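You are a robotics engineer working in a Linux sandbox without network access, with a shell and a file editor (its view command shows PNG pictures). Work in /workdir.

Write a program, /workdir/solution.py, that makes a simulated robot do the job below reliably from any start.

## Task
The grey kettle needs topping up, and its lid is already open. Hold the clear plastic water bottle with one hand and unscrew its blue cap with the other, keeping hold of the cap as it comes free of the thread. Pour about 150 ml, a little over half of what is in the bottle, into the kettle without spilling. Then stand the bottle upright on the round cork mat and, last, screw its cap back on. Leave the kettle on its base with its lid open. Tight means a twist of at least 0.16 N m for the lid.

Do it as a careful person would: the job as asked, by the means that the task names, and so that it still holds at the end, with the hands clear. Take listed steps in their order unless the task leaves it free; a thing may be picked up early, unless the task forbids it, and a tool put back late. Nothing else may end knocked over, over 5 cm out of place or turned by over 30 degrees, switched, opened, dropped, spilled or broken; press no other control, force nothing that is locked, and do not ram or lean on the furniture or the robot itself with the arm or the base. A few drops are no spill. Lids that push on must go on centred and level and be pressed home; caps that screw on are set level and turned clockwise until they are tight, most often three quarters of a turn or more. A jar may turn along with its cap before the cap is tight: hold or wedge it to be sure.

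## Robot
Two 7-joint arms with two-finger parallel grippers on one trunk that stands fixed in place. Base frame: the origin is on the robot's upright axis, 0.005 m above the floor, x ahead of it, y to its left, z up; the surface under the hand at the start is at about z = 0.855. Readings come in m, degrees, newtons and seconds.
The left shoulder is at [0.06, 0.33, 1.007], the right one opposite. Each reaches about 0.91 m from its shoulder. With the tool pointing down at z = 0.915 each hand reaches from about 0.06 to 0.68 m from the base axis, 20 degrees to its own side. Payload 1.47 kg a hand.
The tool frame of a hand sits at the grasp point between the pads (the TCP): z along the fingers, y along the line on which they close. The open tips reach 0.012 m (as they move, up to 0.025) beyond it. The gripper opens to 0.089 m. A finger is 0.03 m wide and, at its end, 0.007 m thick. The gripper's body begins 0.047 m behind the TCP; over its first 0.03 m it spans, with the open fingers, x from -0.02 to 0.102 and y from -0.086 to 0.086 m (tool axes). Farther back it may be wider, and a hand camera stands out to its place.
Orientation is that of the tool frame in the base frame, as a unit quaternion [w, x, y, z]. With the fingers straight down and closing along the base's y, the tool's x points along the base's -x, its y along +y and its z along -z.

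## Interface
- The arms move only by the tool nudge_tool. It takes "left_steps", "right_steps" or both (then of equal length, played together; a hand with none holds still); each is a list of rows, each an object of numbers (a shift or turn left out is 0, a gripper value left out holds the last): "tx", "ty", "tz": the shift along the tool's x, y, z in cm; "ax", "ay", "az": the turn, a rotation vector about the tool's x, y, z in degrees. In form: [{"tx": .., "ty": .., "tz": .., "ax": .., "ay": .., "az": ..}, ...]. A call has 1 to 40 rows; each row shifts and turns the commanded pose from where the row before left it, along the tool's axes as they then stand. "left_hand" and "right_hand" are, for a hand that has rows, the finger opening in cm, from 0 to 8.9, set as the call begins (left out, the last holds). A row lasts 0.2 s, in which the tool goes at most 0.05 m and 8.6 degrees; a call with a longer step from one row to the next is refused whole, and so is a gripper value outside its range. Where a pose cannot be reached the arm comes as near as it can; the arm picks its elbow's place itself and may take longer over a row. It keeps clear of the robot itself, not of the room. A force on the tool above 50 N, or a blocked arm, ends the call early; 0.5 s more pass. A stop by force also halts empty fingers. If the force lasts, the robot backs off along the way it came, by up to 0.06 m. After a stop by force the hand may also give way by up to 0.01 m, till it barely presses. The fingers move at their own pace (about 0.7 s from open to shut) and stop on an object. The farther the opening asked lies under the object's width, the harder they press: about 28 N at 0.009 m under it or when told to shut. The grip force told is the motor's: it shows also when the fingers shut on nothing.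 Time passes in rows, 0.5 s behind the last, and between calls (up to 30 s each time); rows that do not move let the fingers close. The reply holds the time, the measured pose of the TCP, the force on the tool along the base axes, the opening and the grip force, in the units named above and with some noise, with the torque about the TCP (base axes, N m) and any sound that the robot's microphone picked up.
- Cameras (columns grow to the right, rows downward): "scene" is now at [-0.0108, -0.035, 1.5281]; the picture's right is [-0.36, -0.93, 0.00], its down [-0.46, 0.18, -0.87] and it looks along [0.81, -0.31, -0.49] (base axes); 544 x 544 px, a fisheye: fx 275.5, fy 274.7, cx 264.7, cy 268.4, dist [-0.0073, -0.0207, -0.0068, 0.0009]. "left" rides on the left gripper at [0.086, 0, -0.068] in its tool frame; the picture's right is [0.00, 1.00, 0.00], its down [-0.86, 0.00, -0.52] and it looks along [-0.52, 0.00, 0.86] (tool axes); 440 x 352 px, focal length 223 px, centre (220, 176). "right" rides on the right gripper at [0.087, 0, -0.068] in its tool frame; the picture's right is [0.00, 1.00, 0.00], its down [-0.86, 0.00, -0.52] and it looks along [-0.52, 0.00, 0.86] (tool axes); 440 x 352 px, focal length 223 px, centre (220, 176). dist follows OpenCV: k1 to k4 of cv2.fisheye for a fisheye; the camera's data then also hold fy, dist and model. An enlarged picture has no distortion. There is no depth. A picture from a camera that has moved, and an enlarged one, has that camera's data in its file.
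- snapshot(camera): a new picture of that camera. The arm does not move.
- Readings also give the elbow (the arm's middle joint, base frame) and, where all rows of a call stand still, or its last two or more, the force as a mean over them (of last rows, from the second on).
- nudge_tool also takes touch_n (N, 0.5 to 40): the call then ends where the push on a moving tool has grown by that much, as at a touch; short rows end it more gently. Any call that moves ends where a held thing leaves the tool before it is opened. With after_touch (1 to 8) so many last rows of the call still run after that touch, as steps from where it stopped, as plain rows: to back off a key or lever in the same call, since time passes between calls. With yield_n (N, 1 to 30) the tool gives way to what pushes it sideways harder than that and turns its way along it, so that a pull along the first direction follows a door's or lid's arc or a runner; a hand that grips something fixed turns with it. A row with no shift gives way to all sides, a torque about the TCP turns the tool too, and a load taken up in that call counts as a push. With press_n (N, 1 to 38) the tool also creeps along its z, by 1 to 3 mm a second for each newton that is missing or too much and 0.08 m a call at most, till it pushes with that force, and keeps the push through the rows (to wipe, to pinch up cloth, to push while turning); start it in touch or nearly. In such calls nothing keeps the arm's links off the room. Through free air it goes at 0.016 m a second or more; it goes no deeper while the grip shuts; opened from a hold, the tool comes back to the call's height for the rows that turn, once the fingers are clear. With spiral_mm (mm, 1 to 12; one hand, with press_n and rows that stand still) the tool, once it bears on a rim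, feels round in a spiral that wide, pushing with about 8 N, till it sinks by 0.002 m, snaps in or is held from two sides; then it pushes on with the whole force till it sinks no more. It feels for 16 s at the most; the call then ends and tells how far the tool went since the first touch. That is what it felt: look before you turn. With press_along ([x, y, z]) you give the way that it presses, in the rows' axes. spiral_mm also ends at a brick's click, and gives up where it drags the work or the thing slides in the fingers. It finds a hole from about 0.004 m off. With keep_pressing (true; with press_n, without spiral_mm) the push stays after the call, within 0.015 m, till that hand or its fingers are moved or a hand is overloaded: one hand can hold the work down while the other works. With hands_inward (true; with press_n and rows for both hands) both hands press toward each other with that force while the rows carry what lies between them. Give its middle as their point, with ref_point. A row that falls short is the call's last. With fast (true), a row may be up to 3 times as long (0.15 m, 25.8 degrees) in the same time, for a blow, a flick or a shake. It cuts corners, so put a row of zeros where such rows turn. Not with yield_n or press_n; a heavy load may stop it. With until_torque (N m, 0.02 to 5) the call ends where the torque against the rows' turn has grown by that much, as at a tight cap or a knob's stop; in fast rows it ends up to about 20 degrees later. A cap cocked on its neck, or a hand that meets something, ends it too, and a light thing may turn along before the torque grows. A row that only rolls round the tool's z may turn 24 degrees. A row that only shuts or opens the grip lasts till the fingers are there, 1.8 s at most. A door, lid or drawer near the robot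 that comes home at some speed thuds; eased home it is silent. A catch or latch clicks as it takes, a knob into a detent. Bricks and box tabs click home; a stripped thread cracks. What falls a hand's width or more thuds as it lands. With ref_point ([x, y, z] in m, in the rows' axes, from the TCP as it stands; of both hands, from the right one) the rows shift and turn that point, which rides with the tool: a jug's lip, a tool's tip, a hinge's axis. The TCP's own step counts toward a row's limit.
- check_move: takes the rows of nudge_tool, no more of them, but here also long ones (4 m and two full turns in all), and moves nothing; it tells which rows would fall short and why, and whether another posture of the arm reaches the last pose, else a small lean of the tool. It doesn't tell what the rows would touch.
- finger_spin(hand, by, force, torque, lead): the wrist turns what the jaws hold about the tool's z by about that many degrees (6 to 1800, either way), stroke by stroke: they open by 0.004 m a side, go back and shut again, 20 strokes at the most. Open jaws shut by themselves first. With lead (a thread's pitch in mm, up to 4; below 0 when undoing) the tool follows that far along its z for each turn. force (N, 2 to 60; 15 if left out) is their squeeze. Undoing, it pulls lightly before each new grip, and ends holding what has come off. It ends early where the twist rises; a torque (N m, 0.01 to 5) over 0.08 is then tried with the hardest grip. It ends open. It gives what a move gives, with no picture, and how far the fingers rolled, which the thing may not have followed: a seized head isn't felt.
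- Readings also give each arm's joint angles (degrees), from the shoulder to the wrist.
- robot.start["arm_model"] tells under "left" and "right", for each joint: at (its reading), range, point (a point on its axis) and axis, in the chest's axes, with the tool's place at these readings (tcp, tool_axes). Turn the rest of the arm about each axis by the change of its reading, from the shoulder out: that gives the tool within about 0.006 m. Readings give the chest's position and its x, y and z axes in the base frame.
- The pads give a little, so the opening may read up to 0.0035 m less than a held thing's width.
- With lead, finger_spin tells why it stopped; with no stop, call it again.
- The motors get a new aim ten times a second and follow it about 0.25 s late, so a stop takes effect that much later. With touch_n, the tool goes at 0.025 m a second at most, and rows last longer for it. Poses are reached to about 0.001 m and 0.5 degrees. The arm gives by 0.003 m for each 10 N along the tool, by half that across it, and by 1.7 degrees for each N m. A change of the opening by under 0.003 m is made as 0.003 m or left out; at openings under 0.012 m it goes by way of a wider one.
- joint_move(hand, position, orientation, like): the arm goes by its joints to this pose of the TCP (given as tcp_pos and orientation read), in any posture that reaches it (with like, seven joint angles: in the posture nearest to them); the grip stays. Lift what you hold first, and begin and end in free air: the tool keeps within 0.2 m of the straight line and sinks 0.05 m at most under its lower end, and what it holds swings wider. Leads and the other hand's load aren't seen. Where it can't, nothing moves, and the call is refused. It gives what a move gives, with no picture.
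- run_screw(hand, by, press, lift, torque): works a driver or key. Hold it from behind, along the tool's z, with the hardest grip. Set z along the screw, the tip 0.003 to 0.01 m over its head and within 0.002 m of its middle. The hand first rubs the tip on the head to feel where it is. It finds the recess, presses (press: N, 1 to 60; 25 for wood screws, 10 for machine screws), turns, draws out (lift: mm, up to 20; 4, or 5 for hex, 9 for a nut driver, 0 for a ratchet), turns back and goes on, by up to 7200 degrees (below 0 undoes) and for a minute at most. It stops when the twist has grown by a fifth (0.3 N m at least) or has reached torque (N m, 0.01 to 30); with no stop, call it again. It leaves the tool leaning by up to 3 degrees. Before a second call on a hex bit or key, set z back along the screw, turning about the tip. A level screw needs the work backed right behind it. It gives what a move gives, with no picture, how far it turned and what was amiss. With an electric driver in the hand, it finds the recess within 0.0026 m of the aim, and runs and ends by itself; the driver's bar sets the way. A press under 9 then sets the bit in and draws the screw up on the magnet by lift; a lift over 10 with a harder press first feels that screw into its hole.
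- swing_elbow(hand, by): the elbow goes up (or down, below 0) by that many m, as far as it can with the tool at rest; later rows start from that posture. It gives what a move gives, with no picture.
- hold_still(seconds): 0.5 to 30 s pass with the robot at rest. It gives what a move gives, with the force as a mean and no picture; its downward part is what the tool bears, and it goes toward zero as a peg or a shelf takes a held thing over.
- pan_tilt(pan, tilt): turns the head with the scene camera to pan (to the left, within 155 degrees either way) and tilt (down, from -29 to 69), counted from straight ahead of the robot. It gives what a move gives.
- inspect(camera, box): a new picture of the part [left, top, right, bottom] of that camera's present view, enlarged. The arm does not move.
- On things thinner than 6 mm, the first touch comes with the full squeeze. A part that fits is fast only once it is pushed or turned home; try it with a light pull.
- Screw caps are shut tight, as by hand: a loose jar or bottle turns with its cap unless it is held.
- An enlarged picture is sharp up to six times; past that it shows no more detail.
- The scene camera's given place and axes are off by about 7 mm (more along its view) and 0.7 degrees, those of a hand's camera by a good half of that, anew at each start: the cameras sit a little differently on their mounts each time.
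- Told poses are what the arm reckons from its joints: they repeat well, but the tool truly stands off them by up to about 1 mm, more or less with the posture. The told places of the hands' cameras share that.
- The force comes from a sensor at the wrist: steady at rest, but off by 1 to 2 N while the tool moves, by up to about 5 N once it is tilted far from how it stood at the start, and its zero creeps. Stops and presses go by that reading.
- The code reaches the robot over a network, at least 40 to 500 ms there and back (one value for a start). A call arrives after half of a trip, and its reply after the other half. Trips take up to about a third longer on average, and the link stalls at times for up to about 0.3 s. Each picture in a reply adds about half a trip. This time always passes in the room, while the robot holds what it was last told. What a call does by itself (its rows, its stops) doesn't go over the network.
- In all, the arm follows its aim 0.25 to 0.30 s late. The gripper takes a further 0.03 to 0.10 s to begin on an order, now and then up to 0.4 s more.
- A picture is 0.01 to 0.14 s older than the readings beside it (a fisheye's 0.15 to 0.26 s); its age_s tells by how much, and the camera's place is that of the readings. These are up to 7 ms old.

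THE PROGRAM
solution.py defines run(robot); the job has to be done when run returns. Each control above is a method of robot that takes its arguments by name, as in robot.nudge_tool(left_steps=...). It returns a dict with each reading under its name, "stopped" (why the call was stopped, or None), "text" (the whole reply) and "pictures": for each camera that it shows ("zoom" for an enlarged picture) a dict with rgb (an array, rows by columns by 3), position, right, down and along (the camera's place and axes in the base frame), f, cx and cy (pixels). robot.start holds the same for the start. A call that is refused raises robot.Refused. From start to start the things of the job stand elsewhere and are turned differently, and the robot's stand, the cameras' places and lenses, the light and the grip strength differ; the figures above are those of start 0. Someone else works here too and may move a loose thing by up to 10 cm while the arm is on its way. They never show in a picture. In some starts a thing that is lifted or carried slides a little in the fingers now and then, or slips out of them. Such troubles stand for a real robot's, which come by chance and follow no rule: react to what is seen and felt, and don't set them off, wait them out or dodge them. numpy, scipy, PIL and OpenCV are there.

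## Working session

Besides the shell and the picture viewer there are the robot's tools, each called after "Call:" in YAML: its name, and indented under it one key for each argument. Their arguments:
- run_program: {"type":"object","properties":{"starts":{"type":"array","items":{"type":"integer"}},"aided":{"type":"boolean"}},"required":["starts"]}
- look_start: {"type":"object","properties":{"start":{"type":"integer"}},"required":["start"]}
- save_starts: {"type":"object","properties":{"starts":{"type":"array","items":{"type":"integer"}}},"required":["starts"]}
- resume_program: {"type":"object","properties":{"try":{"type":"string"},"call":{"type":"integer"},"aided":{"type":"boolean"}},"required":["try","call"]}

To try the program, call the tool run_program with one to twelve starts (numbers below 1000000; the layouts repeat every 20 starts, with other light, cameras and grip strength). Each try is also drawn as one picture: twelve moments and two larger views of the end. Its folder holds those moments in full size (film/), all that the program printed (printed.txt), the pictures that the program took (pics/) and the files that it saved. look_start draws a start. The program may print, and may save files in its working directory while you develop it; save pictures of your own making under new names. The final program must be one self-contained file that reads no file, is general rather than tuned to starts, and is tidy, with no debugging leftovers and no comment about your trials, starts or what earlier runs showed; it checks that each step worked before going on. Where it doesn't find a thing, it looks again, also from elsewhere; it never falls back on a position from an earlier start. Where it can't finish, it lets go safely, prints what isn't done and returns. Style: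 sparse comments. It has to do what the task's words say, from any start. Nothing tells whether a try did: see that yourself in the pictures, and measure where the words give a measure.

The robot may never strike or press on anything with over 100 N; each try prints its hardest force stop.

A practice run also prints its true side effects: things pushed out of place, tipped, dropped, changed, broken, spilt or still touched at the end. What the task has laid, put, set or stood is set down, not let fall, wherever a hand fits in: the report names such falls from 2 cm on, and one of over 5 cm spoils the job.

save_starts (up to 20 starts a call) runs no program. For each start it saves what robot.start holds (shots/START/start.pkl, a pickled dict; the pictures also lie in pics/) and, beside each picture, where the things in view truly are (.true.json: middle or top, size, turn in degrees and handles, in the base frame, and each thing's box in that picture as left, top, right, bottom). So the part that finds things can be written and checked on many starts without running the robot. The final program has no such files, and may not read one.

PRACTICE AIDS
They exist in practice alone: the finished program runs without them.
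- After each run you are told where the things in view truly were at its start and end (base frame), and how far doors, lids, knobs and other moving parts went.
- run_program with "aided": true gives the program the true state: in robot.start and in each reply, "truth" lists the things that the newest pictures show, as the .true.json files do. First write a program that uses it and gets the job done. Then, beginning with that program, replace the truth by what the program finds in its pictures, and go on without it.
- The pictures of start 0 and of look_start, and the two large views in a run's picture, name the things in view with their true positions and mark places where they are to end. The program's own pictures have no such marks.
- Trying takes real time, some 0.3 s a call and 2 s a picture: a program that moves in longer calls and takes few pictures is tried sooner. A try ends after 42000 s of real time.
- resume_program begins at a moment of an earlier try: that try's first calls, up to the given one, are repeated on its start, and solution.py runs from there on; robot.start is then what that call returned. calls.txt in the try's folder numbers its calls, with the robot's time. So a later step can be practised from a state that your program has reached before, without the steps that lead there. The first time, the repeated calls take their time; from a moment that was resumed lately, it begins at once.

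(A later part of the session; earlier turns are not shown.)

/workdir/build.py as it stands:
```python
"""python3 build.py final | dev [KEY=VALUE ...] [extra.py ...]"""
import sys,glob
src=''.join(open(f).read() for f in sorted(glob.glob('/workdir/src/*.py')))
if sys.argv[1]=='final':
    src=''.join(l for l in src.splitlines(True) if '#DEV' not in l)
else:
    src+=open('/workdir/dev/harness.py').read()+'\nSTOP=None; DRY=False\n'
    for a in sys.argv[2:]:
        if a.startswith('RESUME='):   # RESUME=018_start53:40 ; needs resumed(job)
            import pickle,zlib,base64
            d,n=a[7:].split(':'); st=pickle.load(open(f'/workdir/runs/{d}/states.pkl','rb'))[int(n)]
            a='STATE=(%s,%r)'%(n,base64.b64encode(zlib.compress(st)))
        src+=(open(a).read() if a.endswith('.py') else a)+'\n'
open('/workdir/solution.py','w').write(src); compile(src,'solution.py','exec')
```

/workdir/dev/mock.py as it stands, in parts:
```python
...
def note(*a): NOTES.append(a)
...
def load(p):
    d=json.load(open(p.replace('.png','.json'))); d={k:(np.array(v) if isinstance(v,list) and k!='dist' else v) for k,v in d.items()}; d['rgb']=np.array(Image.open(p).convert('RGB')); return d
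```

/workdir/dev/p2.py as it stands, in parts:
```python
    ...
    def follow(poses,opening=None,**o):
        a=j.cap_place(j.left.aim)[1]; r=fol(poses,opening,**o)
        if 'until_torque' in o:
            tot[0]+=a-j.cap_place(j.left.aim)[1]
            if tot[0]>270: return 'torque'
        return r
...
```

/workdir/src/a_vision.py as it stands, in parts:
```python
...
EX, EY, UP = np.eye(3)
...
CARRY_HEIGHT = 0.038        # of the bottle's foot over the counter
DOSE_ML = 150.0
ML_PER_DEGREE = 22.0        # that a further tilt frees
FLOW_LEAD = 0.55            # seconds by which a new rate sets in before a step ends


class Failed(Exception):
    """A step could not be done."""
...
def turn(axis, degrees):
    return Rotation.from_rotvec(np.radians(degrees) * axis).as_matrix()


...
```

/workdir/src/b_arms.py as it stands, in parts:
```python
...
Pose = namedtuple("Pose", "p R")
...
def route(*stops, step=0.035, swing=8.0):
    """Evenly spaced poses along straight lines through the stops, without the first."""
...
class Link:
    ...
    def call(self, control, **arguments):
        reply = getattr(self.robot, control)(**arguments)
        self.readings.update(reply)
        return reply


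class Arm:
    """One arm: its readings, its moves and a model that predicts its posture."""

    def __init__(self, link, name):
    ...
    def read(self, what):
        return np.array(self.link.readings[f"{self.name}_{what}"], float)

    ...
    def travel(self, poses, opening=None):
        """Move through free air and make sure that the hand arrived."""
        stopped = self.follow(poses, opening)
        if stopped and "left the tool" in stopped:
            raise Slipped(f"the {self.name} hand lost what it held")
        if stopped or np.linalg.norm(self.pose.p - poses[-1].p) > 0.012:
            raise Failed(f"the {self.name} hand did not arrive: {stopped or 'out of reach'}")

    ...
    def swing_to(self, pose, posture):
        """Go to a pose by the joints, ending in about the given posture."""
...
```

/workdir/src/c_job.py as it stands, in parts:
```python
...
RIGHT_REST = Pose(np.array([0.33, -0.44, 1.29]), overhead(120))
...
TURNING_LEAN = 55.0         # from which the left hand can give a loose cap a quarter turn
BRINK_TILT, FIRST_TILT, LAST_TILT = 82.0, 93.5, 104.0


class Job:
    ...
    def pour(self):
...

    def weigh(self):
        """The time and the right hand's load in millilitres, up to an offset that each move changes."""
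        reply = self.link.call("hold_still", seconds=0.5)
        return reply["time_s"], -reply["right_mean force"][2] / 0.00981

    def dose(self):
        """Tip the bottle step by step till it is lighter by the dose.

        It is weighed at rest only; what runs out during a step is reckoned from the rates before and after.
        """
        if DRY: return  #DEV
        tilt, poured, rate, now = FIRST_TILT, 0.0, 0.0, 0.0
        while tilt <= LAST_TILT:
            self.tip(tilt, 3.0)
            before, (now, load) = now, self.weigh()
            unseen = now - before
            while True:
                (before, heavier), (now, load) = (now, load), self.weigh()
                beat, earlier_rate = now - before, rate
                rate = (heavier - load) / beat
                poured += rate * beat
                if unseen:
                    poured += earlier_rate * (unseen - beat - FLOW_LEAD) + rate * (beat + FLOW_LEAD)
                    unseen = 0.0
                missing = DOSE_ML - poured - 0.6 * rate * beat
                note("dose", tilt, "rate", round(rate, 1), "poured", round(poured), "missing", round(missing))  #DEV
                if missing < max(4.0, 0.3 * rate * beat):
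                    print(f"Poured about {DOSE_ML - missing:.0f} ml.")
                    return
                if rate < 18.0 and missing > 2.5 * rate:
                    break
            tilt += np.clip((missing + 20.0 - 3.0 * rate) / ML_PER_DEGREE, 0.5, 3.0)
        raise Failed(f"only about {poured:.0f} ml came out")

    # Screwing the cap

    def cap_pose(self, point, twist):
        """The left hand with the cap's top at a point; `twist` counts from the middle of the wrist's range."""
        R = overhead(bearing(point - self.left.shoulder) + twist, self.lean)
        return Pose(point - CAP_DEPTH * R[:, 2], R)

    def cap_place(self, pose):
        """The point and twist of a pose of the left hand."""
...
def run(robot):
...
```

```bash
cd /workdir && for s in 43 45 48; do echo == $s; awk '/\* pour /{f=1} /===== stand/{f=0} f' runs/019_start$s/log.txt | grep -v "   T \|fit_top" | sed 's/ o 0.*//; s/ w[0-9]* / /' | cut -c1-150; done
```

```text
== 43
  * pour [ 0.5707 -0.2427  1.067 ] 42.0 0.5975
80 nudge_ right=12 t 107.1 [0.4658, -0.1273, 1.0751] F [0.0, 0.4, -4.6] M [0.0, -0.1, -0.08]
81 nudge_ right=4 t 108.5 [0.4593, -0.1199, 1.0934] F [-0.5, -0.1, -4.3] M [-0.01, -0.05, -0.04]
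82 inspec camera=scene t None w5
  * hold [ 0.0047 -0.      0.0003] 
83 nudge_ right=4 t 110.3 [0.4553, -0.1165, 1.1161] F [-0.2, 0.0, -4.2] M [0.08, 0.0, -0.06]
84 hold_s seconds=0.5 t 111.5 [0.4553, -0.1164, 1.1159] F [-0.3, -0.05, -4.05] -3.9 M [0.08, -0.02, -0.05]
85 hold_s seconds=0.5 t 112.7 [0.4553, -0.1164, 1.116] F [-0.27, -0.05, -3.77] -3.7 M [0.07, -0.02, -0.05]
  * dose 93.5 rate 23.8 poured 70 missing 63
86 hold_s seconds=0.5 t 113.9 [0.4553, -0.1164, 1.116] F [-0.28, -0.07, -3.6] -3.6 M [0.07, -0.02, -0.04]
  * dose 93.5 rate 14.4 poured 87 missing 52
87 nudge_ right=1 t 114.8 [0.4551, -0.1164, 1.12] F [-0.4, -0.2, -3.3] M [0.06, 0.0, -0.03]
88 hold_s seconds=0.5 t 116.0 [0.4551, -0.1164, 1.1197] F [-0.37, -0.08, -3.14] -3.0 M [0.05, 0.01, -0.05]
89 hold_s seconds=0.5 t 117.1 [0.4551, -0.1164, 1.1197] F [-0.4, -0.05, -3.05] -3.3 M [0.08, -0.02, -0.05]
  * dose 94.8083 rate 8.3 poured 117 missing 28
90 nudge_ right=1 t 118.0 [0.4551, -0.1165, 1.1223] F [-0.2, -0.2, -3.2] M [0.09, -0.02, -0.02]
91 hold_s seconds=0.5 t 119.2 [0.4551, -0.1165, 1.1219] F [-0.33, -0.14, -3.01] -3.1 M [0.08, -0.02, -0.02]
92 hold_s seconds=0.5 t 120.4 [0.4551, -0.1165, 1.122] F [-0.34, -0.14, -2.94] -3.0 M [0.09, -0.02, -0.02]
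  * dose 95.8331 rate 5.9 poured 137 missing 8
93 hold_s seconds=0.5 t 121.5 [0.4551, -0.1165, 1.122] F [-0.34, -0.15, -2.86] -2.9 M [0.08, -0.02, -0.03]
  * dose 95.8331 rate 7.4 poured 146 missing 0
94 nudge_ right=16 t 125.4 [0.4531, -0.1138, 0.9884] F [-0.6, -0.2, -2.4] M [0.02, 0.02, -0.04]
== 45
  * pour [ 0.6146 -0.1369  1.0653] 54.0 0.6455
114 nudge_ right=12 t 198.1 [0.4885, -0.0442, 1.0745] F [-1.2, 2.9, -6.3] M [0.23, -0.28, -0.39]
115 nudge_ right=4 t 199.8 [0.4804, -0.0389, 1.0928] F [-0.9, 3.0, -6.4] M [0.27, -0.27, -0.36]
116 inspec camera=scene t None w10
  * hold [-0.0001  0.     -0.0014] 
117 nudge_ right=4 t 202.0 [0.4799, -0.037, 1.1145] F [-1.1, 2.6, -6.5] M [0.34, -0.2, -0.38]
118 hold_s seconds=0.5 t 203.3 [0.4801, -0.0373, 1.1144] F [-1.17, 2.66, -5.91] -5.7 M [0.28, -0.18, -0.39]
119 hold_s seconds=0.5 t 204.7 [0.4801, -0.0373, 1.1144] F [-1.18, 2.66, -5.65] -5.5 M [0.29, -0.18, -0.38]
  * dose 93.5 rate 18.9 poured 63 missing 71
120 hold_s seconds=0.5 t 206.1 [0.4801, -0.0373, 1.1144] F [-1.18, 2.66, -5.49] -5.5 M [0.29, -0.19, -0.37]
  * dose 93.5 rate 11.6 poured 80 missing 60
121 nudge_ right=1 t 207.2 [0.4804, -0.0372, 1.1196] F [-1.3, 2.8, -5.6] M [0.34, -0.2, -0.41]
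122 hold_s seconds=0.5 t 208.6 [0.4804, -0.0372, 1.1201] F [-1.28, 2.72, -5.33] -5.3 M [0.33, -0.2, -0.4]
123 hold_s seconds=0.5 t 209.9 [0.4803, -0.0373, 1.1203] F [-1.3, 2.74, -5.16] -5.2 M [0.33, -0.2, -0.41]
  * dose 95.5698 rate 13.3 poured 129 missing 10
124 hold_s seconds=0.5 t 211.3 [0.4803, -0.0373, 1.1203] F [-1.3, 2.75, -5.06] -5.0 M [0.32, -0.2, -0.39]
  * dose 95.5698 rate 7.3 poured 139 missing 4
125 hold_s seconds=0.5 t 212.6 [0.4803, -0.0373, 1.1203] F [-1.29, 2.73, -4.96] -4.9 M [0.31, -0.19, -0.43]
  * dose 95.5698 rate 7.8 poured 150 missing -6
126 nudge_ right=16 t 216.8 [0.4738, -0.0322, 0.9923] F [-1.2, 2.9, -4.8] M [0.3, -0.21, -0.4]
== 48
  * pour [ 0.6902 -0.1977  1.0681] 60.0 0.7425
70 nudge_ right=12 t 102.2 [0.5554, -0.1197, 1.0762] F [0.7, -1.4, -4.4] M [-0.05, -0.07, 0.17]
71 nudge_ right=4 t 103.9 [0.5461, -0.1144, 1.095] F [1.1, -1.0, -4.2] M [-0.02, -0.05, 0.2]
72 inspec camera=scene t None w3
  * hold [ 0.0142 -0.     -0.0013] SLID
73 nudge_ right=4 t 106.1 [0.5338, -0.106, 1.118] F [0.9, -0.8, -3.7] M [-0.01, 0.07, 0.14]
74 hold_s seconds=0.5 t 107.4 [0.5339, -0.106, 1.1182] F [1.06, -1.02, -3.66] -3.5 M [0.01, 0.02, 0.19]
75 hold_s seconds=0.5 t 108.6 [0.5339, -0.106, 1.1183] F [1.08, -1.09, -3.42] -3.3 M [0.01, 0.01, 0.22]
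  * dose 93.5 rate 20.4 poured 60 missing 75
76 hold_s seconds=0.5 t 109.9 [0.5339, -0.106, 1.1183] F [1.04, -1.08, -3.28] -3.3 M [0.02, 0.01, 0.19]
  * dose 93.5 rate 11.0 poured 74 missing 67
77 nudge_ right=1 t 110.9 [0.5349, -0.1061, 1.1252] F [1.1, -1.1, -3.0] M [0.0, 0.03, 0.21]
78 hold_s seconds=0.5 t 112.2 [0.5349, -0.1061, 1.1247] F [1.08, -1.05, -2.96] -2.9 M [0.02, 0.02, 0.21]
79 hold_s seconds=0.5 t 113.5 [0.5349, -0.1061, 1.1248] F [1.09, -1.03, -2.82] -2.7 M [0.02, 0.03, 0.21]
  * dose 95.9586 rate 11.0 poured 114 missing 28
80 nudge_ right=1 t 114.5 [0.5348, -0.1061, 1.1267] F [1.1, -1.0, -2.6] M [0.02, 0.02, 0.2]
81 hold_s seconds=0.5 t 115.7 [0.5348, -0.1061, 1.1267] F [0.98, -1.06, -2.48] -2.3 M [-0.01, 0.02, 0.19]
82 hold_s seconds=0.5 t 117.0 [0.5348, -0.1061, 1.1267] F [0.98, -1.07, -2.4] -2.3 M [0.01, 0.02, 0.19]
  * dose 96.6209 rate 6.3 poured 138 missing 8
83 hold_s seconds=0.5 t 118.3 [0.5348, -0.1061, 1.1267] F [0.99, -1.07, -2.33] -2.3 M [0.01, 0.02, 0.2]
  * dose 96.6209 rate 5.5 poured 145 missing 1
84 nudge_ right=17 t 122.5 [0.5397, -0.1083, 0.9804] F [1.1, -0.9, -2.2] M [-0.02, 0.0, 0.21]
```

```bash
cd /workdir && cat dev/showlevel.py; cat dev/flow.py; cat dev/dosesim.py
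```

```text
import sys,pickle
exec(open('/workdir/src/a_vision.py').read())
from PIL import Image,ImageDraw
ims=[]
for d in sys.argv[1:]:
  for tag in 'ab':
    try: pic,foot,R=pickle.load(open(f'{d}/level_{tag}.pkl','rb'))
    except Exception: continue
    I=Image.fromarray(pic['rgb']).resize((792,634),Image.LANCZOS); D=ImageDraw.Draw(I)
    for h in range(0,100,10):
        u,v=project(pic,foot+h/1000*UP-0.034*R[:,2])*1.8; D.line([u-6,v,u+6,v],fill=(255,255,0)); D.text((u+9,v-5),str(h),fill=(255,255,0))
    D.text((150,2),d+tag,fill=(0,255,0)); ims.append(I.crop((140,0,660,634)))
W=Image.new('RGB',(520*len(ims),634))
for i,I in enumerate(ims): W.paste(I,(520*i,0))
W.save('/workdir/pics/a.png')
import numpy as np
from scipy.optimize import least_squares
from scipy.interpolate import RegularGridInterpolator as RGI
S=np.linspace(0.003,0.25,125); RAD=np.interp(S,[0,0.16,0.232,0.25],[0.034,0.034,0.0125,0.0125]); ds=S[1]-S[0]
def vol(tilt,h):
    a=np.radians(tilt-90); d=np.clip(RAD-0.0125+h/np.cos(a)-(0.25-S)*np.tan(a),0,2*RAD); c=(RAD-d)/RAD
    return 1e6*ds*np.sum(RAD**2*(np.arccos(c)-c*np.sqrt(1-c*c)))
TS=np.arange(78,106.1,0.5); HS=np.linspace(-0.06,0.04,201); VS=np.arange(0,401,2.0)
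HT=np.array([np.interp(VS,np.array([vol(t,h) for h in HS])+1e-6*np.arange(201),HS) for t in TS])
def head(t,V):
    i=min(max((t-78)/.5,0),len(TS)-1.001); k=int(i); f=i-k
    return (1-f)*np.interp(V,VS,HT[k])+f*np.interp(V,VS,HT[k+1])
def Q(t,V,c,h0,p): return c*(max(head(t,V)-h0,0)/0.01)**p
def simulate(knots,V0,c,h0,p,T,dt=0.05):
    ts=np.arange(knots[0][0],T,dt); tl=np.interp(ts-0.28,*zip(*knots)); V=[V0]
    for t in tl[:-1]: V.append(V[-1]-dt*Q(t,V[-1],c,h0,p))
    return ts,np.array(V)
A=dict(knots=[(138,86),(139.3,86),(139.9,95)],segs=[([141.5,142.6,143.7,144.8,145.9,147.0,148.15,149.25,150.3,151.4],[348.6,315,290.5,275.2,265,257.9,248.7,245.7,242.6,238.5])])
B=dict(knots=[(164,86),(165.7,86),(166.3,95)],segs=[([168.1,169.5,170.8,172.2,173.5,174.9,176.2,177.5,178.9,180.2],[391.4,353.7,332.3,322.1,314,305.8,300.7,298.7,298.7,293.6])])
import re
C=dict(knots=[(127,86)],segs=[]); last=86
for l in open('/workdir/runs/008_start4/log.txt'):
    m=re.match(r'(88|9\d|10\d) ([\d.]+) \S+ (\[.*?\])',l)
    if m:
        tl,t,F=int(m[1]),float(m[2]),eval(m[3]); n=len(F); t0=t-1.6*n-0.7
        C['knots']+=[(t0,last),(t0+.2,tl)]; last=tl; C['segs'].append((t-0.25-1.6*np.arange(n)[::-1],-np.array(F)/.00981))
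if __name__=='__main__':
  for lag in (0.25,0.5,0.75):
    def res(x):
        out=[]
        for D,V0 in((A,x[0]),(B,x[1]),(C,x[0])):
            ts,V=simulate(D['knots'],V0,x[2],x[3]/1000,x[4],D['segs'][-1][0][-1]+1)
            for t,w in D['segs']:
                t=np.array(t); out+=list((np.diff(np.interp(t-lag,ts,V))-np.diff(w))/np.sqrt(np.diff(t)))
        return out+[(x[0]-270)/8]
    r=least_squares(res,[270,270,40,3,2],diff_step=1e-3); x=r.x
    print(lag,x.round(2),np.std(r.fun).round(2),end=' ')
    for D,V0 in((A,x[0]),(B,x[1]),(C,x[0])):
        ts,V=simulate(D['knots'],V0,x[2],x[3]/1000,x[4],D['segs'][-1][0][-1]+1); print('first',round(V0-np.interp(D['segs'][0][0][0]-lag,ts,V)),'total',round(V0-V[-1]),end='; ')
    print()
exec(open('/workdir/dev/mock.py').read())
sys.path.insert(0,'/workdir/dev'); import flow
DRY=False; _print=print
def trial(V0,lat,par,lag,seed,noise=1.8):
    rng=np.random.default_rng(seed); S=dict(t=100.,V=V0,b=0.,off=0.,knots=[(0,82.)],hist=[],peak=0,steps=0)
    def adv(d):
        for _ in range(int(round(d/.05))):
            S['t']+=.05; q=flow.Q(np.interp(S['t']-.28,*zip(*S['knots'])),S['V'],*par); S['V']-=.05*q; S['peak']=max(S['peak'],q); S['b']+=noise*rng.normal()*.05**.5; S['hist'].append((S['t'],S['V']+S['b']))
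    class J:
        def tip(s,tilt,swing):
            adv(lat*rng.uniform(1,1.5)); a=S['knots'][-1][1]; n=int(abs(tilt-a)/swing)+1; S['knots']+=[(S['t'],a),(S['t']+.2*n,tilt)]; adv(.2*n+.5); S['off']=9*rng.normal(); S['steps']+=1
        def weigh(s):
            adv(lat*rng.uniform(1,1.5)+1.0); return S['t'],np.interp(S['t']-lag,*zip(*S['hist']))+S['off']+noise/1.8*rng.normal()
    j=J()
    try: Job.dose(j)
    except Failed: pass
    T=S['t']-100; j.tip(78.,6.)
    return V0-S['V'],T,S['peak'],S['steps']-1
print=lambda *a:None
for par,lag,Vn in (((37.2,.00248,1.64),.25,260),((30.2,.00096,2.02),.5,245),((22.55,-.00048,2.27),.75,228)):
    for lat in (.07,.45):
        out=[]
        for dV in (-45,-20,0,20,45):
            R=np.array([trial(Vn+dV,lat,par,lag,s) for s in range(25)]); out.append('%3.0f±%.0f T%2.0f pk%2.0f n%.1f'%(R[:,0].mean(),R[:,0].std(),*R[:,1:].mean(0)))
        _print(lag,lat,' | '.join(out))
```

```bash
cd /workdir && python3 dev/showlevel.py runs/019_start43 runs/019_start45 && cp pics/a.png /tmp/l1.png && python3 dev/showlevel.py runs/019_start48 runs/016_start4 && cp pics/a.png /tmp/l2.png
```

```text
(no output)
```

View /tmp/l1.png

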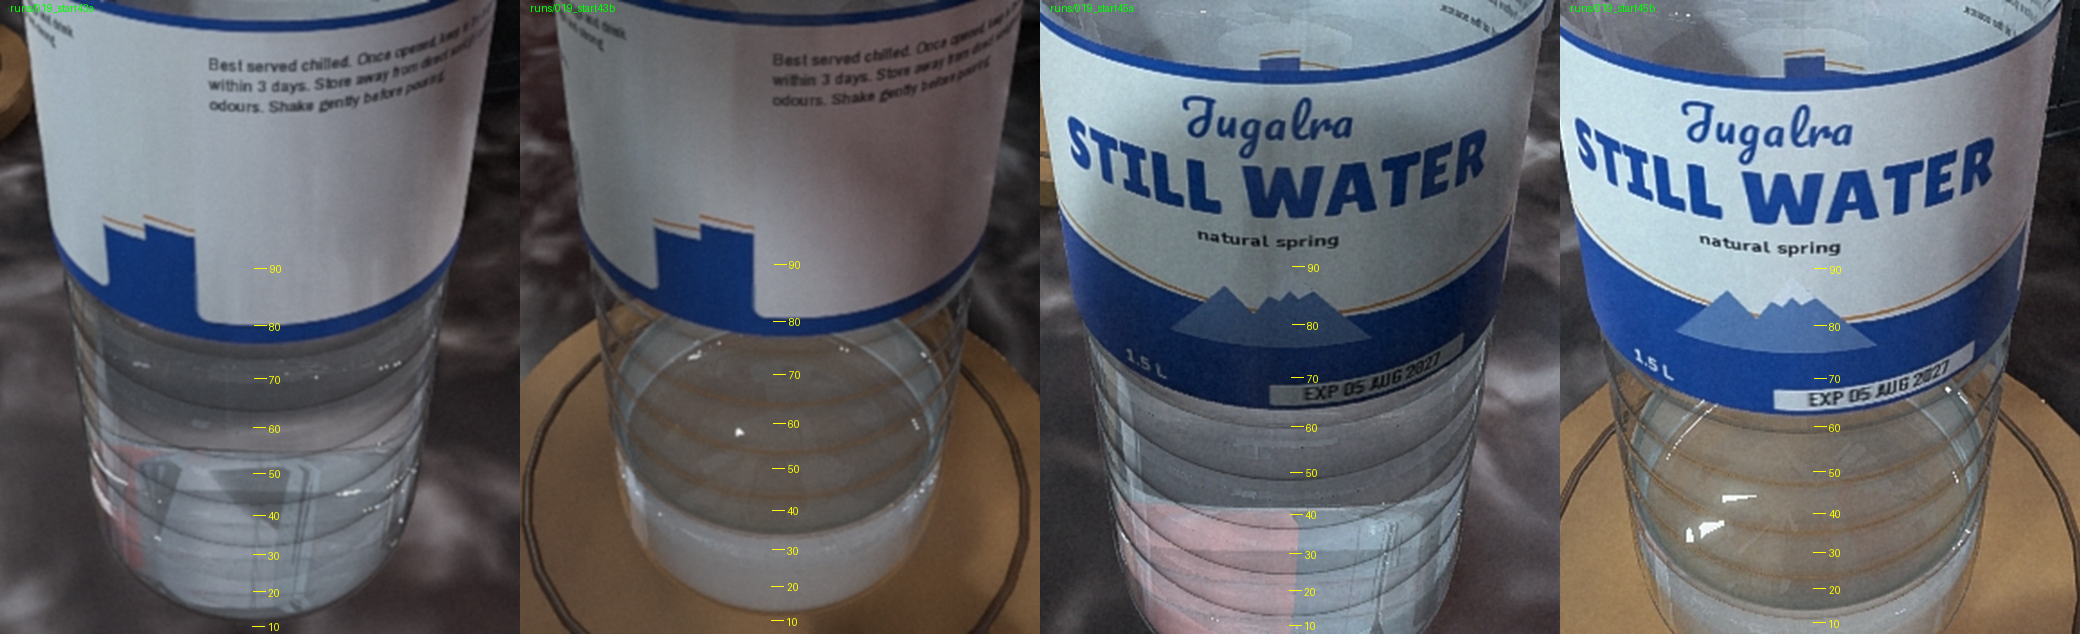

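View /tmp/l2.png

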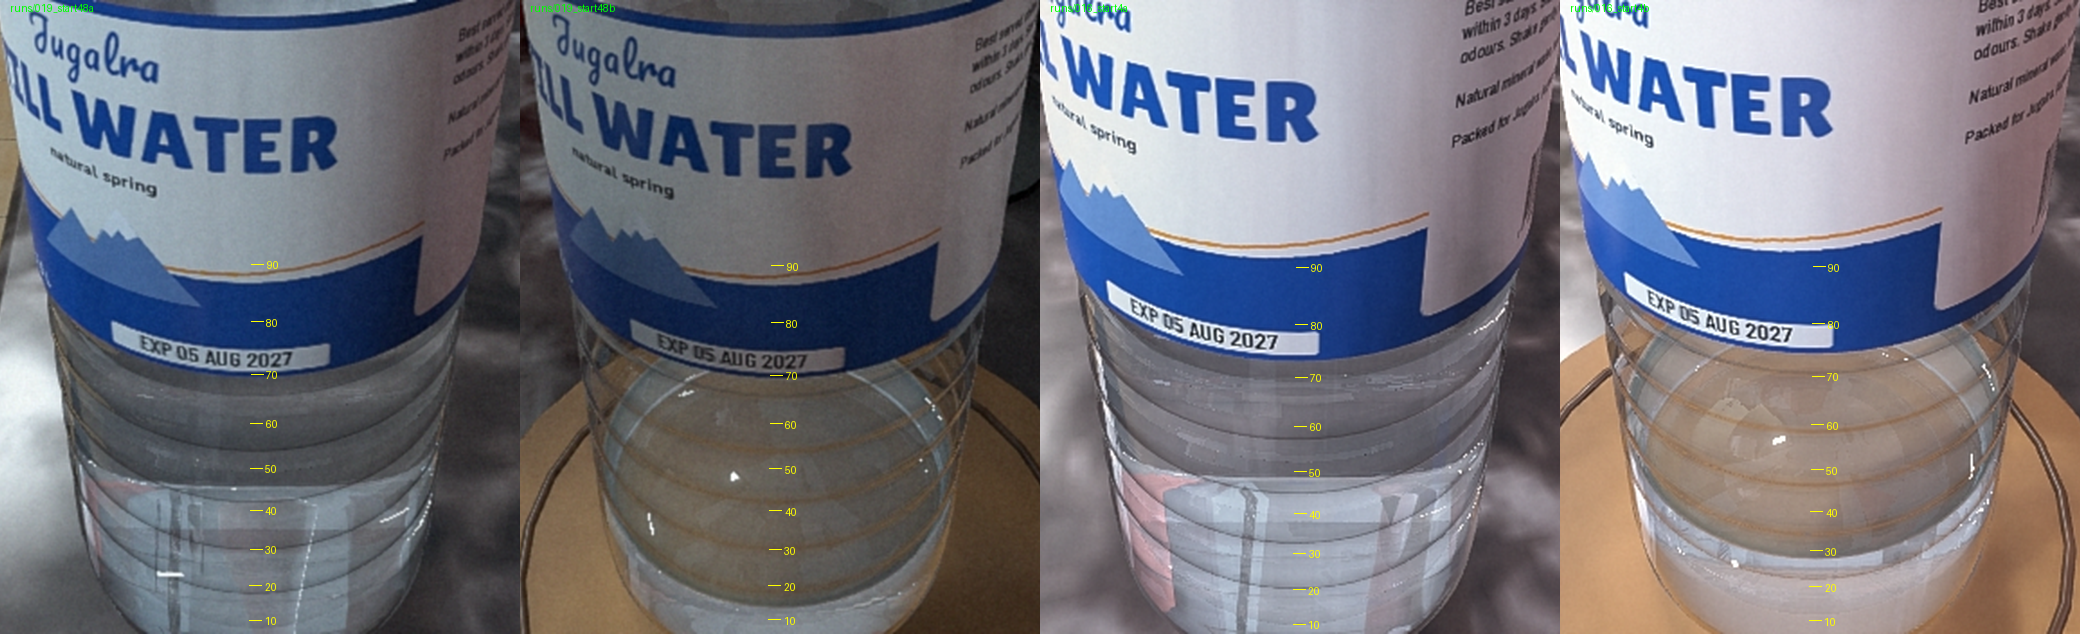

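```bash
cd /workdir && cat > dev/e5.py <<'E'
def _exp(robot):
    job=Job(robot); r=job.right
    r.swing_to(RIGHT_REST, [-20, -20, 0, 85, 0, 115, -140])
    out=[]
    for i in range(18):
        n=2+i%3; g=Pose(RIGHT_REST.p+0.022*UP*(1-i%2), RIGHT_REST.R@turn(UP,11*(1-i%2)))
        t0=job.link.readings['time_s']; job.link.readings['right_mean force']=None
        r.follow(route(r.aim,g,swing=3.0)+[g]*n); R=job.link.readings
        row=[n,R['time_s']-t0,R['right_mean force']]
        if i<1: print(R['text'])
        for k in (1,1,2):
            t0=R['time_s']; R['right_mean force']=None; r.follow([g]*k); row+=[R['time_s']-t0,R['right_mean force']]
        job.weigh(); row+=[R['right_mean force']]
        out.append(row)
    _pk.dump(out,open('out.pkl','wb'))
_run=_exp
E
python3 build.py dev dev/e5.py
```

```text
(no output)
```

Call:
run_program:
  starts: [4,7,43]
  aided: true

```text
start 4: the program ran to its end; ended at 110 s after 91 calls; force stops 0; side effects: none; picture: runs/020_start4/film.png
truly, at the start (base frame, m): large water bottle middle [0.422, -0.032, 0.994], turned -53.0 degrees; kettle middle [0.658, -0.17, 0.983], turned -87.0 degrees; cork trivet middle [0.416, 0.214, 0.875], turned 126.0 degrees; lid middle [0.422, -0.032, 1.116], turned -53.0 degrees; kettle lid middle [0.66, -0.192, 1.141], turned to 82.0 degrees (shut 0.0, open 82.0)
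truly, at the end (base frame, m): large water bottle middle [0.422, -0.032, 0.994], turned -53.0 degrees; kettle middle [0.658, -0.17, 0.983], turned -87.0 degrees; cork trivet middle [0.416, 0.214, 0.875], turned 126.0 degrees; lid middle [0.422, -0.032, 1.116], turned -53.0 degrees; kettle lid middle [0.66, -0.192, 1.141], turned to 82.0 degrees (shut 0.0, open 82.0)
truly, parts that move: kettle lid turns from 0 (shut) to 82 (open) degrees: 82 at the start, 82 to 82 on the way, 82 at the end
time_s: 4.0
left_tcp_pos: [0.2869, 0.1437, 1.2901]
left_orientation: [0.001, 0.0, 1.0, -0.001]
left_contact_force: [0.1, 0.0, 0.1]
left_mean force: [0.14, 0.05, -0.03]
left_moment: [0.0, 0.02, 0.0]
left_opening: 0.0889
left_finger_force: 0.0
left_joint angles: [49.1, -18.8, -6.1, 79.3, -2.3, 119.2, -137.8]
left_elbow: [0.035, 0.3682, 1.3012]
right_tcp_pos: [0.3296, -0.4396, 1.3119]
right_orientation: [0.001, 0.581, 0.814, -0.001]
right_contact_force: [-0.2, -0.2, 0.1]
right_mean force: [-0.28, -0.21, 0.18]
right_moment: [0.03, -0.03, 0.0]
right_opening: 0.0889
right_finger_force: 0.2
right_joint angles: [-21.5, -15.3, -0.3, 71.4, -0.3, 123.8, -130.9]
right_elbow: [0.0351, -0.3201, 1.303]
right joints allow a turn about the tool's z of: [360.0, -50.0]
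chest position: [0.0001, 0.0, 1.0069]
chest axes: [[1.0, 0.0, 0.0], [0.0, 1.0, 0.0], [0.0, 0.0, 1.0]]
head pan, tilt: [5.4, 61.8]

start 7: the program ran to its end; ended at 132 s after 91 calls; force stops 0; side effects: none; picture: runs/020_start7/film.png
truly, at the start (base frame, m): large water bottle middle [0.342, 0.015, 0.991], turned 92.0 degrees; kettle middle [0.577, -0.262, 0.979], turned -91.0 degrees; cork trivet middle [0.418, 0.292, 0.872], turned -60.0 degrees; lid middle [0.342, 0.015, 1.113], turned 92.0 degrees; kettle lid middle [0.577, -0.284, 1.138], turned to 82.0 degrees (shut 0.0, open 82.0)
truly, at the end (base frame, m): large water bottle middle [0.342, 0.015, 0.991], turned 92.0 degrees; kettle middle [0.577, -0.262, 0.979], turned -91.0 degrees; cork trivet middle [0.418, 0.292, 0.872], turned -60.0 degrees; lid middle [0.342, 0.015, 1.113], turned 92.0 degrees; kettle lid middle [0.577, -0.284, 1.138], turned to 82.0 degrees (shut 0.0, open 82.0); kettle switch middle [0.48, -0.284, 0.904], turned to 0.0 degrees (shut 0.0, open 14.0)
truly, parts that move: kettle lid turns from 0 (shut) to 82 (open) degrees: 82 at the start, 82 to 82 on the way, 82 at the end; kettle switch turns from 0 (shut) to 14 (open) degrees: 0 at the start, 0 to 0 on the way, 0 at the end
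time_s: 4.3
left_tcp_pos: [0.2894, 0.1375, 1.2866]
left_orientation: [0.0, 0.0, 1.0, 0.0]
left_contact_force: [0.3, -0.3, 0.1]
left_mean force: [0.21, -0.02, 0.01]
left_moment: [0.02, 0.06, -0.01]
left_opening: 0.0887
left_finger_force: 0.0
left_joint angles: [45.7, -18.0, -3.7, 79.5, -1.3, 118.5, -138.4]
left_elbow: [0.0339, 0.3621, 1.302]
right_tcp_pos: [0.33, -0.4401, 1.312]
right_orientation: [0.0, 0.58, 0.815, 0.0]
right_contact_force: [-0.1, 0.2, 0.1]
right_mean force: [0.06, 0.26, 0.04]
right_moment: [-0.02, -0.01, 0.0]
right_opening: 0.0887
right_finger_force: 0.0
right_joint angles: [-21.2, -15.1, -0.7, 71.3, -0.1, 123.8, -131.0]
right_elbow: [0.0361, -0.321, 1.3041]
right joints allow a turn about the tool's z of: [360.0, -50.0]
chest position: [0.0001, 0.0002, 1.0069]
chest axes: [[1.0, 0.0, 0.0], [0.0, 1.0, 0.0], [0.0, 0.0, 1.0]]
head pan, tilt: [10.9, 68.4]

start 43: the program ran to its end; ended at 112 s after 91 calls; force stops 0; side effects: none; picture: runs/020_start43/film.png
truly, at the start (base frame, m): large water bottle middle [0.602, 0.124, 0.982], turned 127.0 degrees; kettle middle [0.56, -0.269, 0.971], turned -96.0 degrees; cork trivet middle [0.541, 0.344, 0.863], turned 161.0 degrees; lid middle [0.602, 0.124, 1.104], turned 127.0 degrees; kettle lid middle [0.559, -0.291, 1.129], turned to 82.0 degrees (shut 0.0, open 82.0)
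truly, at the end (base frame, m): large water bottle middle [0.602, 0.124, 0.982], turned 127.0 degrees; kettle middle [0.56, -0.269, 0.971], turned -96.0 degrees; cork trivet middle [0.541, 0.344, 0.863], turned 161.0 degrees; kettle lid middle [0.559, -0.291, 1.129], turned to 82.0 degrees (shut 0.0, open 82.0); lid middle [0.602, 0.124, 1.104], turned 127.0 degrees; kettle switch middle [0.462, -0.283, 0.895], turned to 0.0 degrees (shut 0.0, open 14.0)
truly, parts that move: kettle lid turns from 0 (shut) to 82 (open) degrees: 82 at the start, 82 to 82 on the way, 82 at the end; kettle switch turns from 0 (shut) to 14 (open) degrees: 0 at the start, 0 to 0 on the way, 0 at the end
time_s: 3.9
left_tcp_pos: [0.3315, 0.2088, 1.278]
left_orientation: [0.0, 0.001, 1.0, 0.0]
left_contact_force: [0.2, 0.0, 0.0]
left_mean force: [0.0, -0.13, -0.01]
left_moment: [0.01, 0.02, 0.0]
left_opening: 0.0888
left_finger_force: 0.0
left_joint angles: [74.4, -24.9, -29.3, 82.2, -13.6, 119.1, -139.4]
left_elbow: [0.0629, 0.416, 1.292]
right_tcp_pos: [0.3299, -0.4401, 1.3115]
right_orientation: [0.0, 0.581, 0.814, -0.002]
right_contact_force: [0.2, 0.3, 0.0]
right_mean force: [0.28, 0.21, 0.12]
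right_moment: [-0.04, 0.03, 0.0]
right_opening: 0.0888
right_finger_force: 0.0
right_joint angles: [-21.4, -15.1, -0.4, 71.4, -0.3, 123.8, -130.8]
right_elbow: [0.0359, -0.3211, 1.3039]
right joints allow a turn about the tool's z of: [360.0, -50.0]
chest position: [-0.0, 0.0, 1.007]
chest axes: [[1.0, 0.0, 0.0], [0.0, 1.0, 0.0], [0.0, 0.0, 1.0]]
head pan, tilt: [5.2, 59.7]
```

```bash
cd /workdir && python3 - <<'E'
import pickle,numpy as np
np.set_printoptions(precision=3,suppress=True)
for s in (4,7,43):
    O=pickle.load(open(f'runs/020_start{s}/out.pkl','rb'))
    print(s,O[1])
    for n in (2,3,4):
        X=[o for o in O if o[0]==n]
        try:
            F=np.array([[o[2],o[4],o[6],o[8],o[9]] for o in X],float); print(n,np.sqrt((np.diff(F,axis=1)**2).mean((0,2))),np.mean([[o[1],o[3],o[5],o[7]] for o in X],0))
        except Exception as e: print(e)
E
```

```text
4 [3, 2.1999999999999993, [0.08, -0.05, 0.25], 0.8000000000000007, [0.08, 0.02, 0.31], 0.9000000000000004, [0.09, 0.02, 0.3], 1.0999999999999996, [0.09, 0.03, 0.32], [0.11, 0.03, 0.3]]
2 [0.086 0.015 0.014 0.013] [1.867 0.85  0.867 1.1  ]
3 [0.067 0.011 0.015 0.018] [2.083 0.9   0.833 1.083]
4 [0.056 0.022 0.016 0.011] [2.25  0.833 0.85  1.1  ]
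7 [3, 2.3000000000000007, [-0.06, 0.34, -0.19], 1.0999999999999996, [-0.13, 0.41, -0.15], 1.200000000000001, [-0.1, 0.39, -0.16], 1.299999999999999, [-0.07, 0.37, -0.15], [-0.09, 0.39, -0.17]]
2 [0.1   0.025 0.017 0.022] [2.1   1.1   1.15  1.317]
3 [0.048 0.024 0.018 0.028] [2.3   1.1   1.117 1.3  ]
4 [0.054 0.018 0.02  0.02 ] [2.517 1.1   1.1   1.3  ]
43 [3, 2.0, [0.05, 0.07, 0.1], 0.9000000000000004, [0.0, 0.05, 0.09], 0.8999999999999986, [0.01, 0.05, 0.09], 1.1000000000000014, [0.03, 0.04, 0.09], [0.01, 0.03, 0.08]]
2 [0.102 0.022 0.021 0.017] [1.883 0.867 0.867 1.1  ]
3 [0.056 0.021 0.014 0.02 ] [2.067 0.867 0.9   1.067]
4 [0.065 0.021 0.025 0.021] [2.3   0.883 0.85  1.083]
```

```bash
cd /workdir && cat > dev/flow2.py <<'E'
import numpy as np,re,sys,glob,pickle
from scipy.optimize import least_squares
sys.path.insert(0,'/workdir/dev'); import flow
np.set_printoptions(precision=2,suppress=True,linewidth=170)
def mk(steps,weighs,total,full):
    # steps: (reply time, rows, from, to)
    kn=[]
    for t,n,a,b in steps: kn+=[(t-.5-.2*n,a),(t-.5,b)]
    return dict(knots=kn,segs=[(np.array(s)[:,0],np.array(s)[:,1]/.00981) for s in weighs],total=total,full=full,win=1.0)
D={}
D['43']=mk([(110.3,4,82,93.5),(114.8,1,93.5,94.81),(118.0,1,94.81,95.83),(125.4,16,95.83,0)],[[(111.5,4.05),(112.7,3.77),(113.9,3.6)],[(116,3.14),(117.1,3.05)],[(119.2,3.01),(120.4,2.94),(121.5,2.86)]],175,423)
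D['45']=mk([(202.0,4,82,93.5),(207.2,1,93.5,95.57),(216.8,16,95.57,0)],[[(203.3,5.91),(204.7,5.65),(206.1,5.49)],[(208.6,5.33),(209.9,5.16),(211.3,5.06),(212.6,4.96)]],162,414)
D['48']=mk([(106.1,4,82,93.5),(110.9,1,93.5,95.96),(114.5,1,95.96,96.62),(122.5,17,96.62,0)],[[(107.4,3.66),(108.6,3.42),(109.9,3.28)],[(112.2,2.96),(113.5,2.82)],[(115.7,2.48),(117,2.4),(118.3,2.33)]],181,412)
D['A']=dict(flow.A,total=None,win=1.0); D['B']=dict(flow.B,total=None,win=1.0); D['C']=dict(flow.C,total=None,win=1.0)
for f in sorted(glob.glob('/workdir/runs/*/pour.pkl')): D[f.split('/')[-2]]=pickle.load(open(f,'rb'))
def sim(d,onset,K,C,p=2.0,K2=0.0,dt=.05):
    kn=d['knots']; ts=np.arange(kn[0][0],max(kn[-1][0],d['segs'][-1][0][-1])+1,dt); tl=np.interp(ts-.28,*zip(*kn)); V=[0.]
    for t in tl[:-1]: V.append(V[-1]+dt*1e4/C*(max(K*(t-onset)+K2*(min(t,105)-95)**2-V[-1],0)/100)**p*(t>70))
    return ts,np.array(V)
def fit(D,free,verbose=True,**fix):
    P=dict(K=22.,C=480.,lag=.5,p=2.,K2=0.); P.update(fix)
    def res(x,split=False):
        P.update(zip(free,x)); a=[];b=[];tot=[]
        for d,o in zip(D.values(),x[len(free):]):
            ts,V=sim(d,o,P['K'],P['C'],P['p'],P['K2'])
            for t,w in d['segs']:
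                t=np.array(t); a+=list((np.diff(np.interp(t-P['lag']*d['win'],ts,V))+np.diff(w))/np.sqrt(np.diff(t))/2)
            if d['total']: b.append((V[-1]-d['total'])/4.5)
            tot.append(V[-1])
        return (np.array(a),np.array(b),np.array(tot)) if split else a+b
    r=least_squares(res,[P[k] for k in free]+[86.]*len(D),diff_step=1e-4); a,b,tot=res(r.x,True)
    sd=np.sqrt(np.diag(np.linalg.pinv(r.jac.T@r.jac)))
    if verbose: print({k:round(float(v),2) for k,v in P.items()},sd[:len(free)],'chi2 %.1f/%d'%(2*r.cost,len(r.fun)),'\n  onset',r.x[len(free):],'\n  total',tot.round(),'err',(b*4.5).round())
    return P,r.x[len(free):]
if __name__=='__main__':
    for lag in (.25,.5,.75): fit(D,['K','C'],lag=lag)
    fit(D,['K','C','lag','p'])
E
python3 dev/flow2.py
```

```text
{'K': 23.03, 'C': 485.02, 'lag': 0.25, 'p': 2.0, 'K2': 0.0} [ 1.49 60.86] chi2 47.4/54 
  onset [86.1  86.61 86.81 84.91 85.15 86.88] 
  total [177. 163. 182. 199. 198. 219.] err [2. 1. 1.]
{'K': 22.62, 'C': 449.14, 'lag': 0.5, 'p': 2.0, 'K2': 0.0} [ 1.35 56.68] chi2 47.7/54 
  onset [86.16 86.66 86.85 86.07 86.19 87.  ] 
  total [174. 161. 180. 171. 173. 214.] err [-1. -1. -1.]
{'K': 22.19, 'C': 465.12, 'lag': 0.75, 'p': 2.0, 'K2': 0.0} [ 1.22 57.94] chi2 63.0/54 
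  onset [86.11 86.61 86.77 86.84 86.95 87.01] 
  total [170. 157. 176. 150. 152. 209.] err [-5. -5. -5.]
{'K': 23.01, 'C': 348.48, 'lag': 0.3, 'p': 1.52, 'K2': 0.0} [ 1.43 57.94  0.12  0.31] chi2 44.4/54 
  onset [86.97 87.45 87.66 86.49 86.8  87.55] 
  total [176. 162. 181. 180. 176. 221.] err [ 1. -0. -0.]
```

```bash
cd /workdir && python3 - <<'E'
import re
a=open('src/a_vision.py').read()
a=a.replace('''DOSE_ML = 150.0
ML_PER_DEGREE = 22.0        # that a further tilt frees
FLOW_LEAD = 0.55            # seconds by which a new rate sets in before a step ends
''','''
DOSE_ML = 150.0
BRINK_TILT, LIKELY_ONSET, LAST_TILT = 82.0, 86.6, 104.0
ML_PER_DEGREE = 22.6        # that a further tilt lifts above the lip
WEIR = 450.0                # v ml above the lip run off at v * v / WEIR ml a second
''')
open('src/a_vision.py','w').write(a)
c=open('src/c_job.py').read()
c=c.replace('BRINK_TILT, FIRST_TILT, LAST_TILT = 82.0, 93.5, 104.0\n','')
i=c.index('    def weigh(self):'); j=c.index('    # Screwing the cap')
c=c[:i]+'''    def weigh(self):
        """The right hand's load in millilitres, up to an offset that each move changes."""
        self.right.travel([self.right.aim])
        return -self.right.read("mean force")[2] / 0.00981

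    def dose(self):
        """Tip the bottle in gentle steps, weighing it in between, till the dose has run out."""
        if DRY: return  #DEV
        flow = Outflow(self.link.time)
        while flow.tilt < LAST_TILT:
            tilt = flow.tilt + (min(flow.missing + 50, 135) - flow.above_lip) / ML_PER_DEGREE
            self.tip(tilt, 3.0)
            flow.run_till(self.link.time)
            flow.tilt, load = tilt, self.weigh()
            flow.run_till(self.link.time)
            while flow.above_lip > min(flow.missing + 30, 55):
                heavier, load = load, self.weigh()
                beat = self.link.time - flow.time
                flow.run_till(self.link.time, heavier - load)
                note("dose", tilt, "onset", flow.odds @ flow.onsets, "above", round(flow.above_lip), "missing", round(flow.missing))  #DEV
                if flow.odds @ flow.within(1.5 * beat) > flow.missing:
                    print(f"Poured about {flow.odds @ (flow.poured + flow.within(beat)):.0f} ml.")
                    return
        raise Failed(f"only about {DOSE_ML - flow.missing:.0f} ml came out")

'''+c[j:]
c='''

# ------------------------------------------------------------------- water

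class Outflow:
    """What has left the tilted bottle, reckoned for each tilt at which it may have begun to run.

    That onset depends on the fill; the losses of weight seen at rest tell how likely each one is.
    """

    def __init__(self, time):
        self.time, self.tilt = time, BRINK_TILT
        self.onsets = np.arange(BRINK_TILT, LAST_TILT, 0.05)
        self.poured = np.zeros_like(self.onsets)
        self.odds = np.ones_like(self.onsets)
        self.judge((self.onsets - LIKELY_ONSET) / 0.6)

    def judge(self, errors):
        self.odds *= (1 + errors ** 2 / 4) ** -2.5
        self.odds /= self.odds.sum()

    def heads(self):
        return ML_PER_DEGREE * (self.tilt - self.onsets) - self.poured

    @property
    def above_lip(self):
        return self.odds @ self.heads()

    @property
    def missing(self):
        return DOSE_ML - self.odds @ self.poured

    def within(self, seconds):
        heads = np.maximum(self.heads(), 0.0)
        return heads - heads / (1 + heads * seconds / WEIR)

    def run_till(self, time, weighed_loss=None):
        losses = self.within(time - self.time)
        if weighed_loss is not None:
            self.judge((losses - weighed_loss) / np.sqrt(3.5 * (time - self.time)))
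        self.poured, self.time = self.poured + losses, time
'''+c
open('src/c_job.py','w').write(c)
b=open('src/b_arms.py').read()
b=b.replace('''        self.readings.update(reply)
        return reply
''','''        self.readings.update(reply)
        return reply

    @property
    def time(self):
        return self.readings["time_s"]
''')
open('src/b_arms.py','w').write(b)
E
cat > dev/dosesim.py <<'E'
exec(open('/workdir/dev/mock.py').read())
DRY=False; _print=print
def trial(onset,lat,par,lag,seed,noise=1.9):
    K,C,p=par
    rng=np.random.default_rng(seed); S=dict(t=100.,V=0.,b=0.,off=0.,knots=[(0,82.)],hist=[],peak=0,steps=0)
    def adv(d):
        for _ in range(int(round(d/.05))):
            S['t']+=.05; q=1e4/C*(max(K*(np.interp(S['t']-.28,*zip(*S['knots']))-onset)-S['V'],0)/100)**p; S['V']+=.05*q; S['peak']=max(S['peak'],q); S['b']+=noise*rng.normal()*.05**.5; S['hist'].append((S['t'],-S['V']+S['b']))
    class J:
        link=property(lambda s:s); time=property(lambda s:round(S['t'],1))
        def tip(s,tilt,swing):
            adv(lat*rng.uniform(1,1.5)); a=S['knots'][-1][1]; n=int(abs(tilt-a)/swing)+1; S['knots']+=[(S['t'],a),(S['t']+.2*n,tilt)]; adv(.2*n+.5); S['off']=9*rng.normal(); S['steps']+=1
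        def weigh(s):
            adv(lat*rng.uniform(1,1.5)+.7); return np.interp(S['t']-lag,*zip(*S['hist']))+S['off']+noise/1.8*rng.normal()
    j=J()
    try: Job.dose(j)
    except Failed: pass
    T=S['t']-100; j.tip(78.,6.)
    return S['V'],T,S['peak'],S['steps']-1
print=lambda *a:None
for par,lag,on in (((23,485,2),.18,86.5),((22.6,450,2),.35,86.6),((22.2,465,2),.52,86.5),((23,348,1.52),.21,87.35)):
    for lat in (.07,.45):
        out=[]
        for dV in (-45,-20,0,20,45):
            R=np.array([trial(on-dV/22.6,lat,par,lag,s) for s in range(25)]); out.append('%3.0f±%.0f T%2.0f pk%2.0f n%.1f'%(R[:,0].mean(),R[:,0].std(),*R[:,1:].mean(0)))
        _print(lag,lat,' | '.join(out))
E
python3 dev/dosesim.py; grep -n "time_s" runs/019_start43/log.txt | head -2; grep -n "inspec\|snaps" runs/019_start43/log.txt | head -3
```

```text
0.18 0.07 148±9 T15 pk33 n2.6 | 150±7 T12 pk32 n2.0 | 156±7 T12 pk37 n2.0 | 164±6 T12 pk47 n2.0 | 172±9 T11 pk61 n2.0
0.18 0.45 144±13 T15 pk32 n2.4 | 147±8 T13 pk30 n2.0 | 155±6 T12 pk37 n2.0 | 165±8 T12 pk47 n2.0 | 176±9 T12 pk61 n2.0
0.35 0.07 141±8 T14 pk33 n2.4 | 145±7 T12 pk32 n2.0 | 150±6 T12 pk37 n2.0 | 157±7 T11 pk48 n2.0 | 162±9 T11 pk62 n2.0
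0.35 0.45 140±12 T15 pk32 n2.5 | 143±7 T12 pk30 n2.0 | 149±7 T12 pk37 n2.0 | 158±8 T12 pk48 n2.0 | 168±8 T12 pk62 n1.9
0.52 0.07 136±8 T14 pk32 n2.2 | 139±6 T12 pk29 n2.0 | 143±6 T12 pk36 n2.0 | 147±7 T11 pk46 n2.0 | 149±8 T11 pk60 n1.5
0.52 0.45 135±12 T15 pk30 n2.3 | 138±7 T12 pk28 n2.0 | 144±7 T12 pk36 n2.0 | 150±9 T12 pk46 n2.0 | 156±13 T11 pk60 n1.7
0.21 0.07 146±10 T14 pk32 n2.6 | 148±6 T12 pk31 n2.0 | 153±6 T12 pk35 n2.0 | 160±7 T11 pk44 n2.0 | 166±10 T11 pk55 n2.0
0.21 0.45 144±13 T15 pk31 n2.5 | 146±7 T12 pk30 n2.0 | 153±6 T12 pk35 n2.0 | 162±8 T12 pk44 n2.0 | 170±9 T12 pk55 n1.9
8:4 snapsh camera=scene t None w1 !! ['taken']
10:5 inspec camera=scene t None w2
12:6 snapsh camera=scene t None w1 !! ['taken']
```

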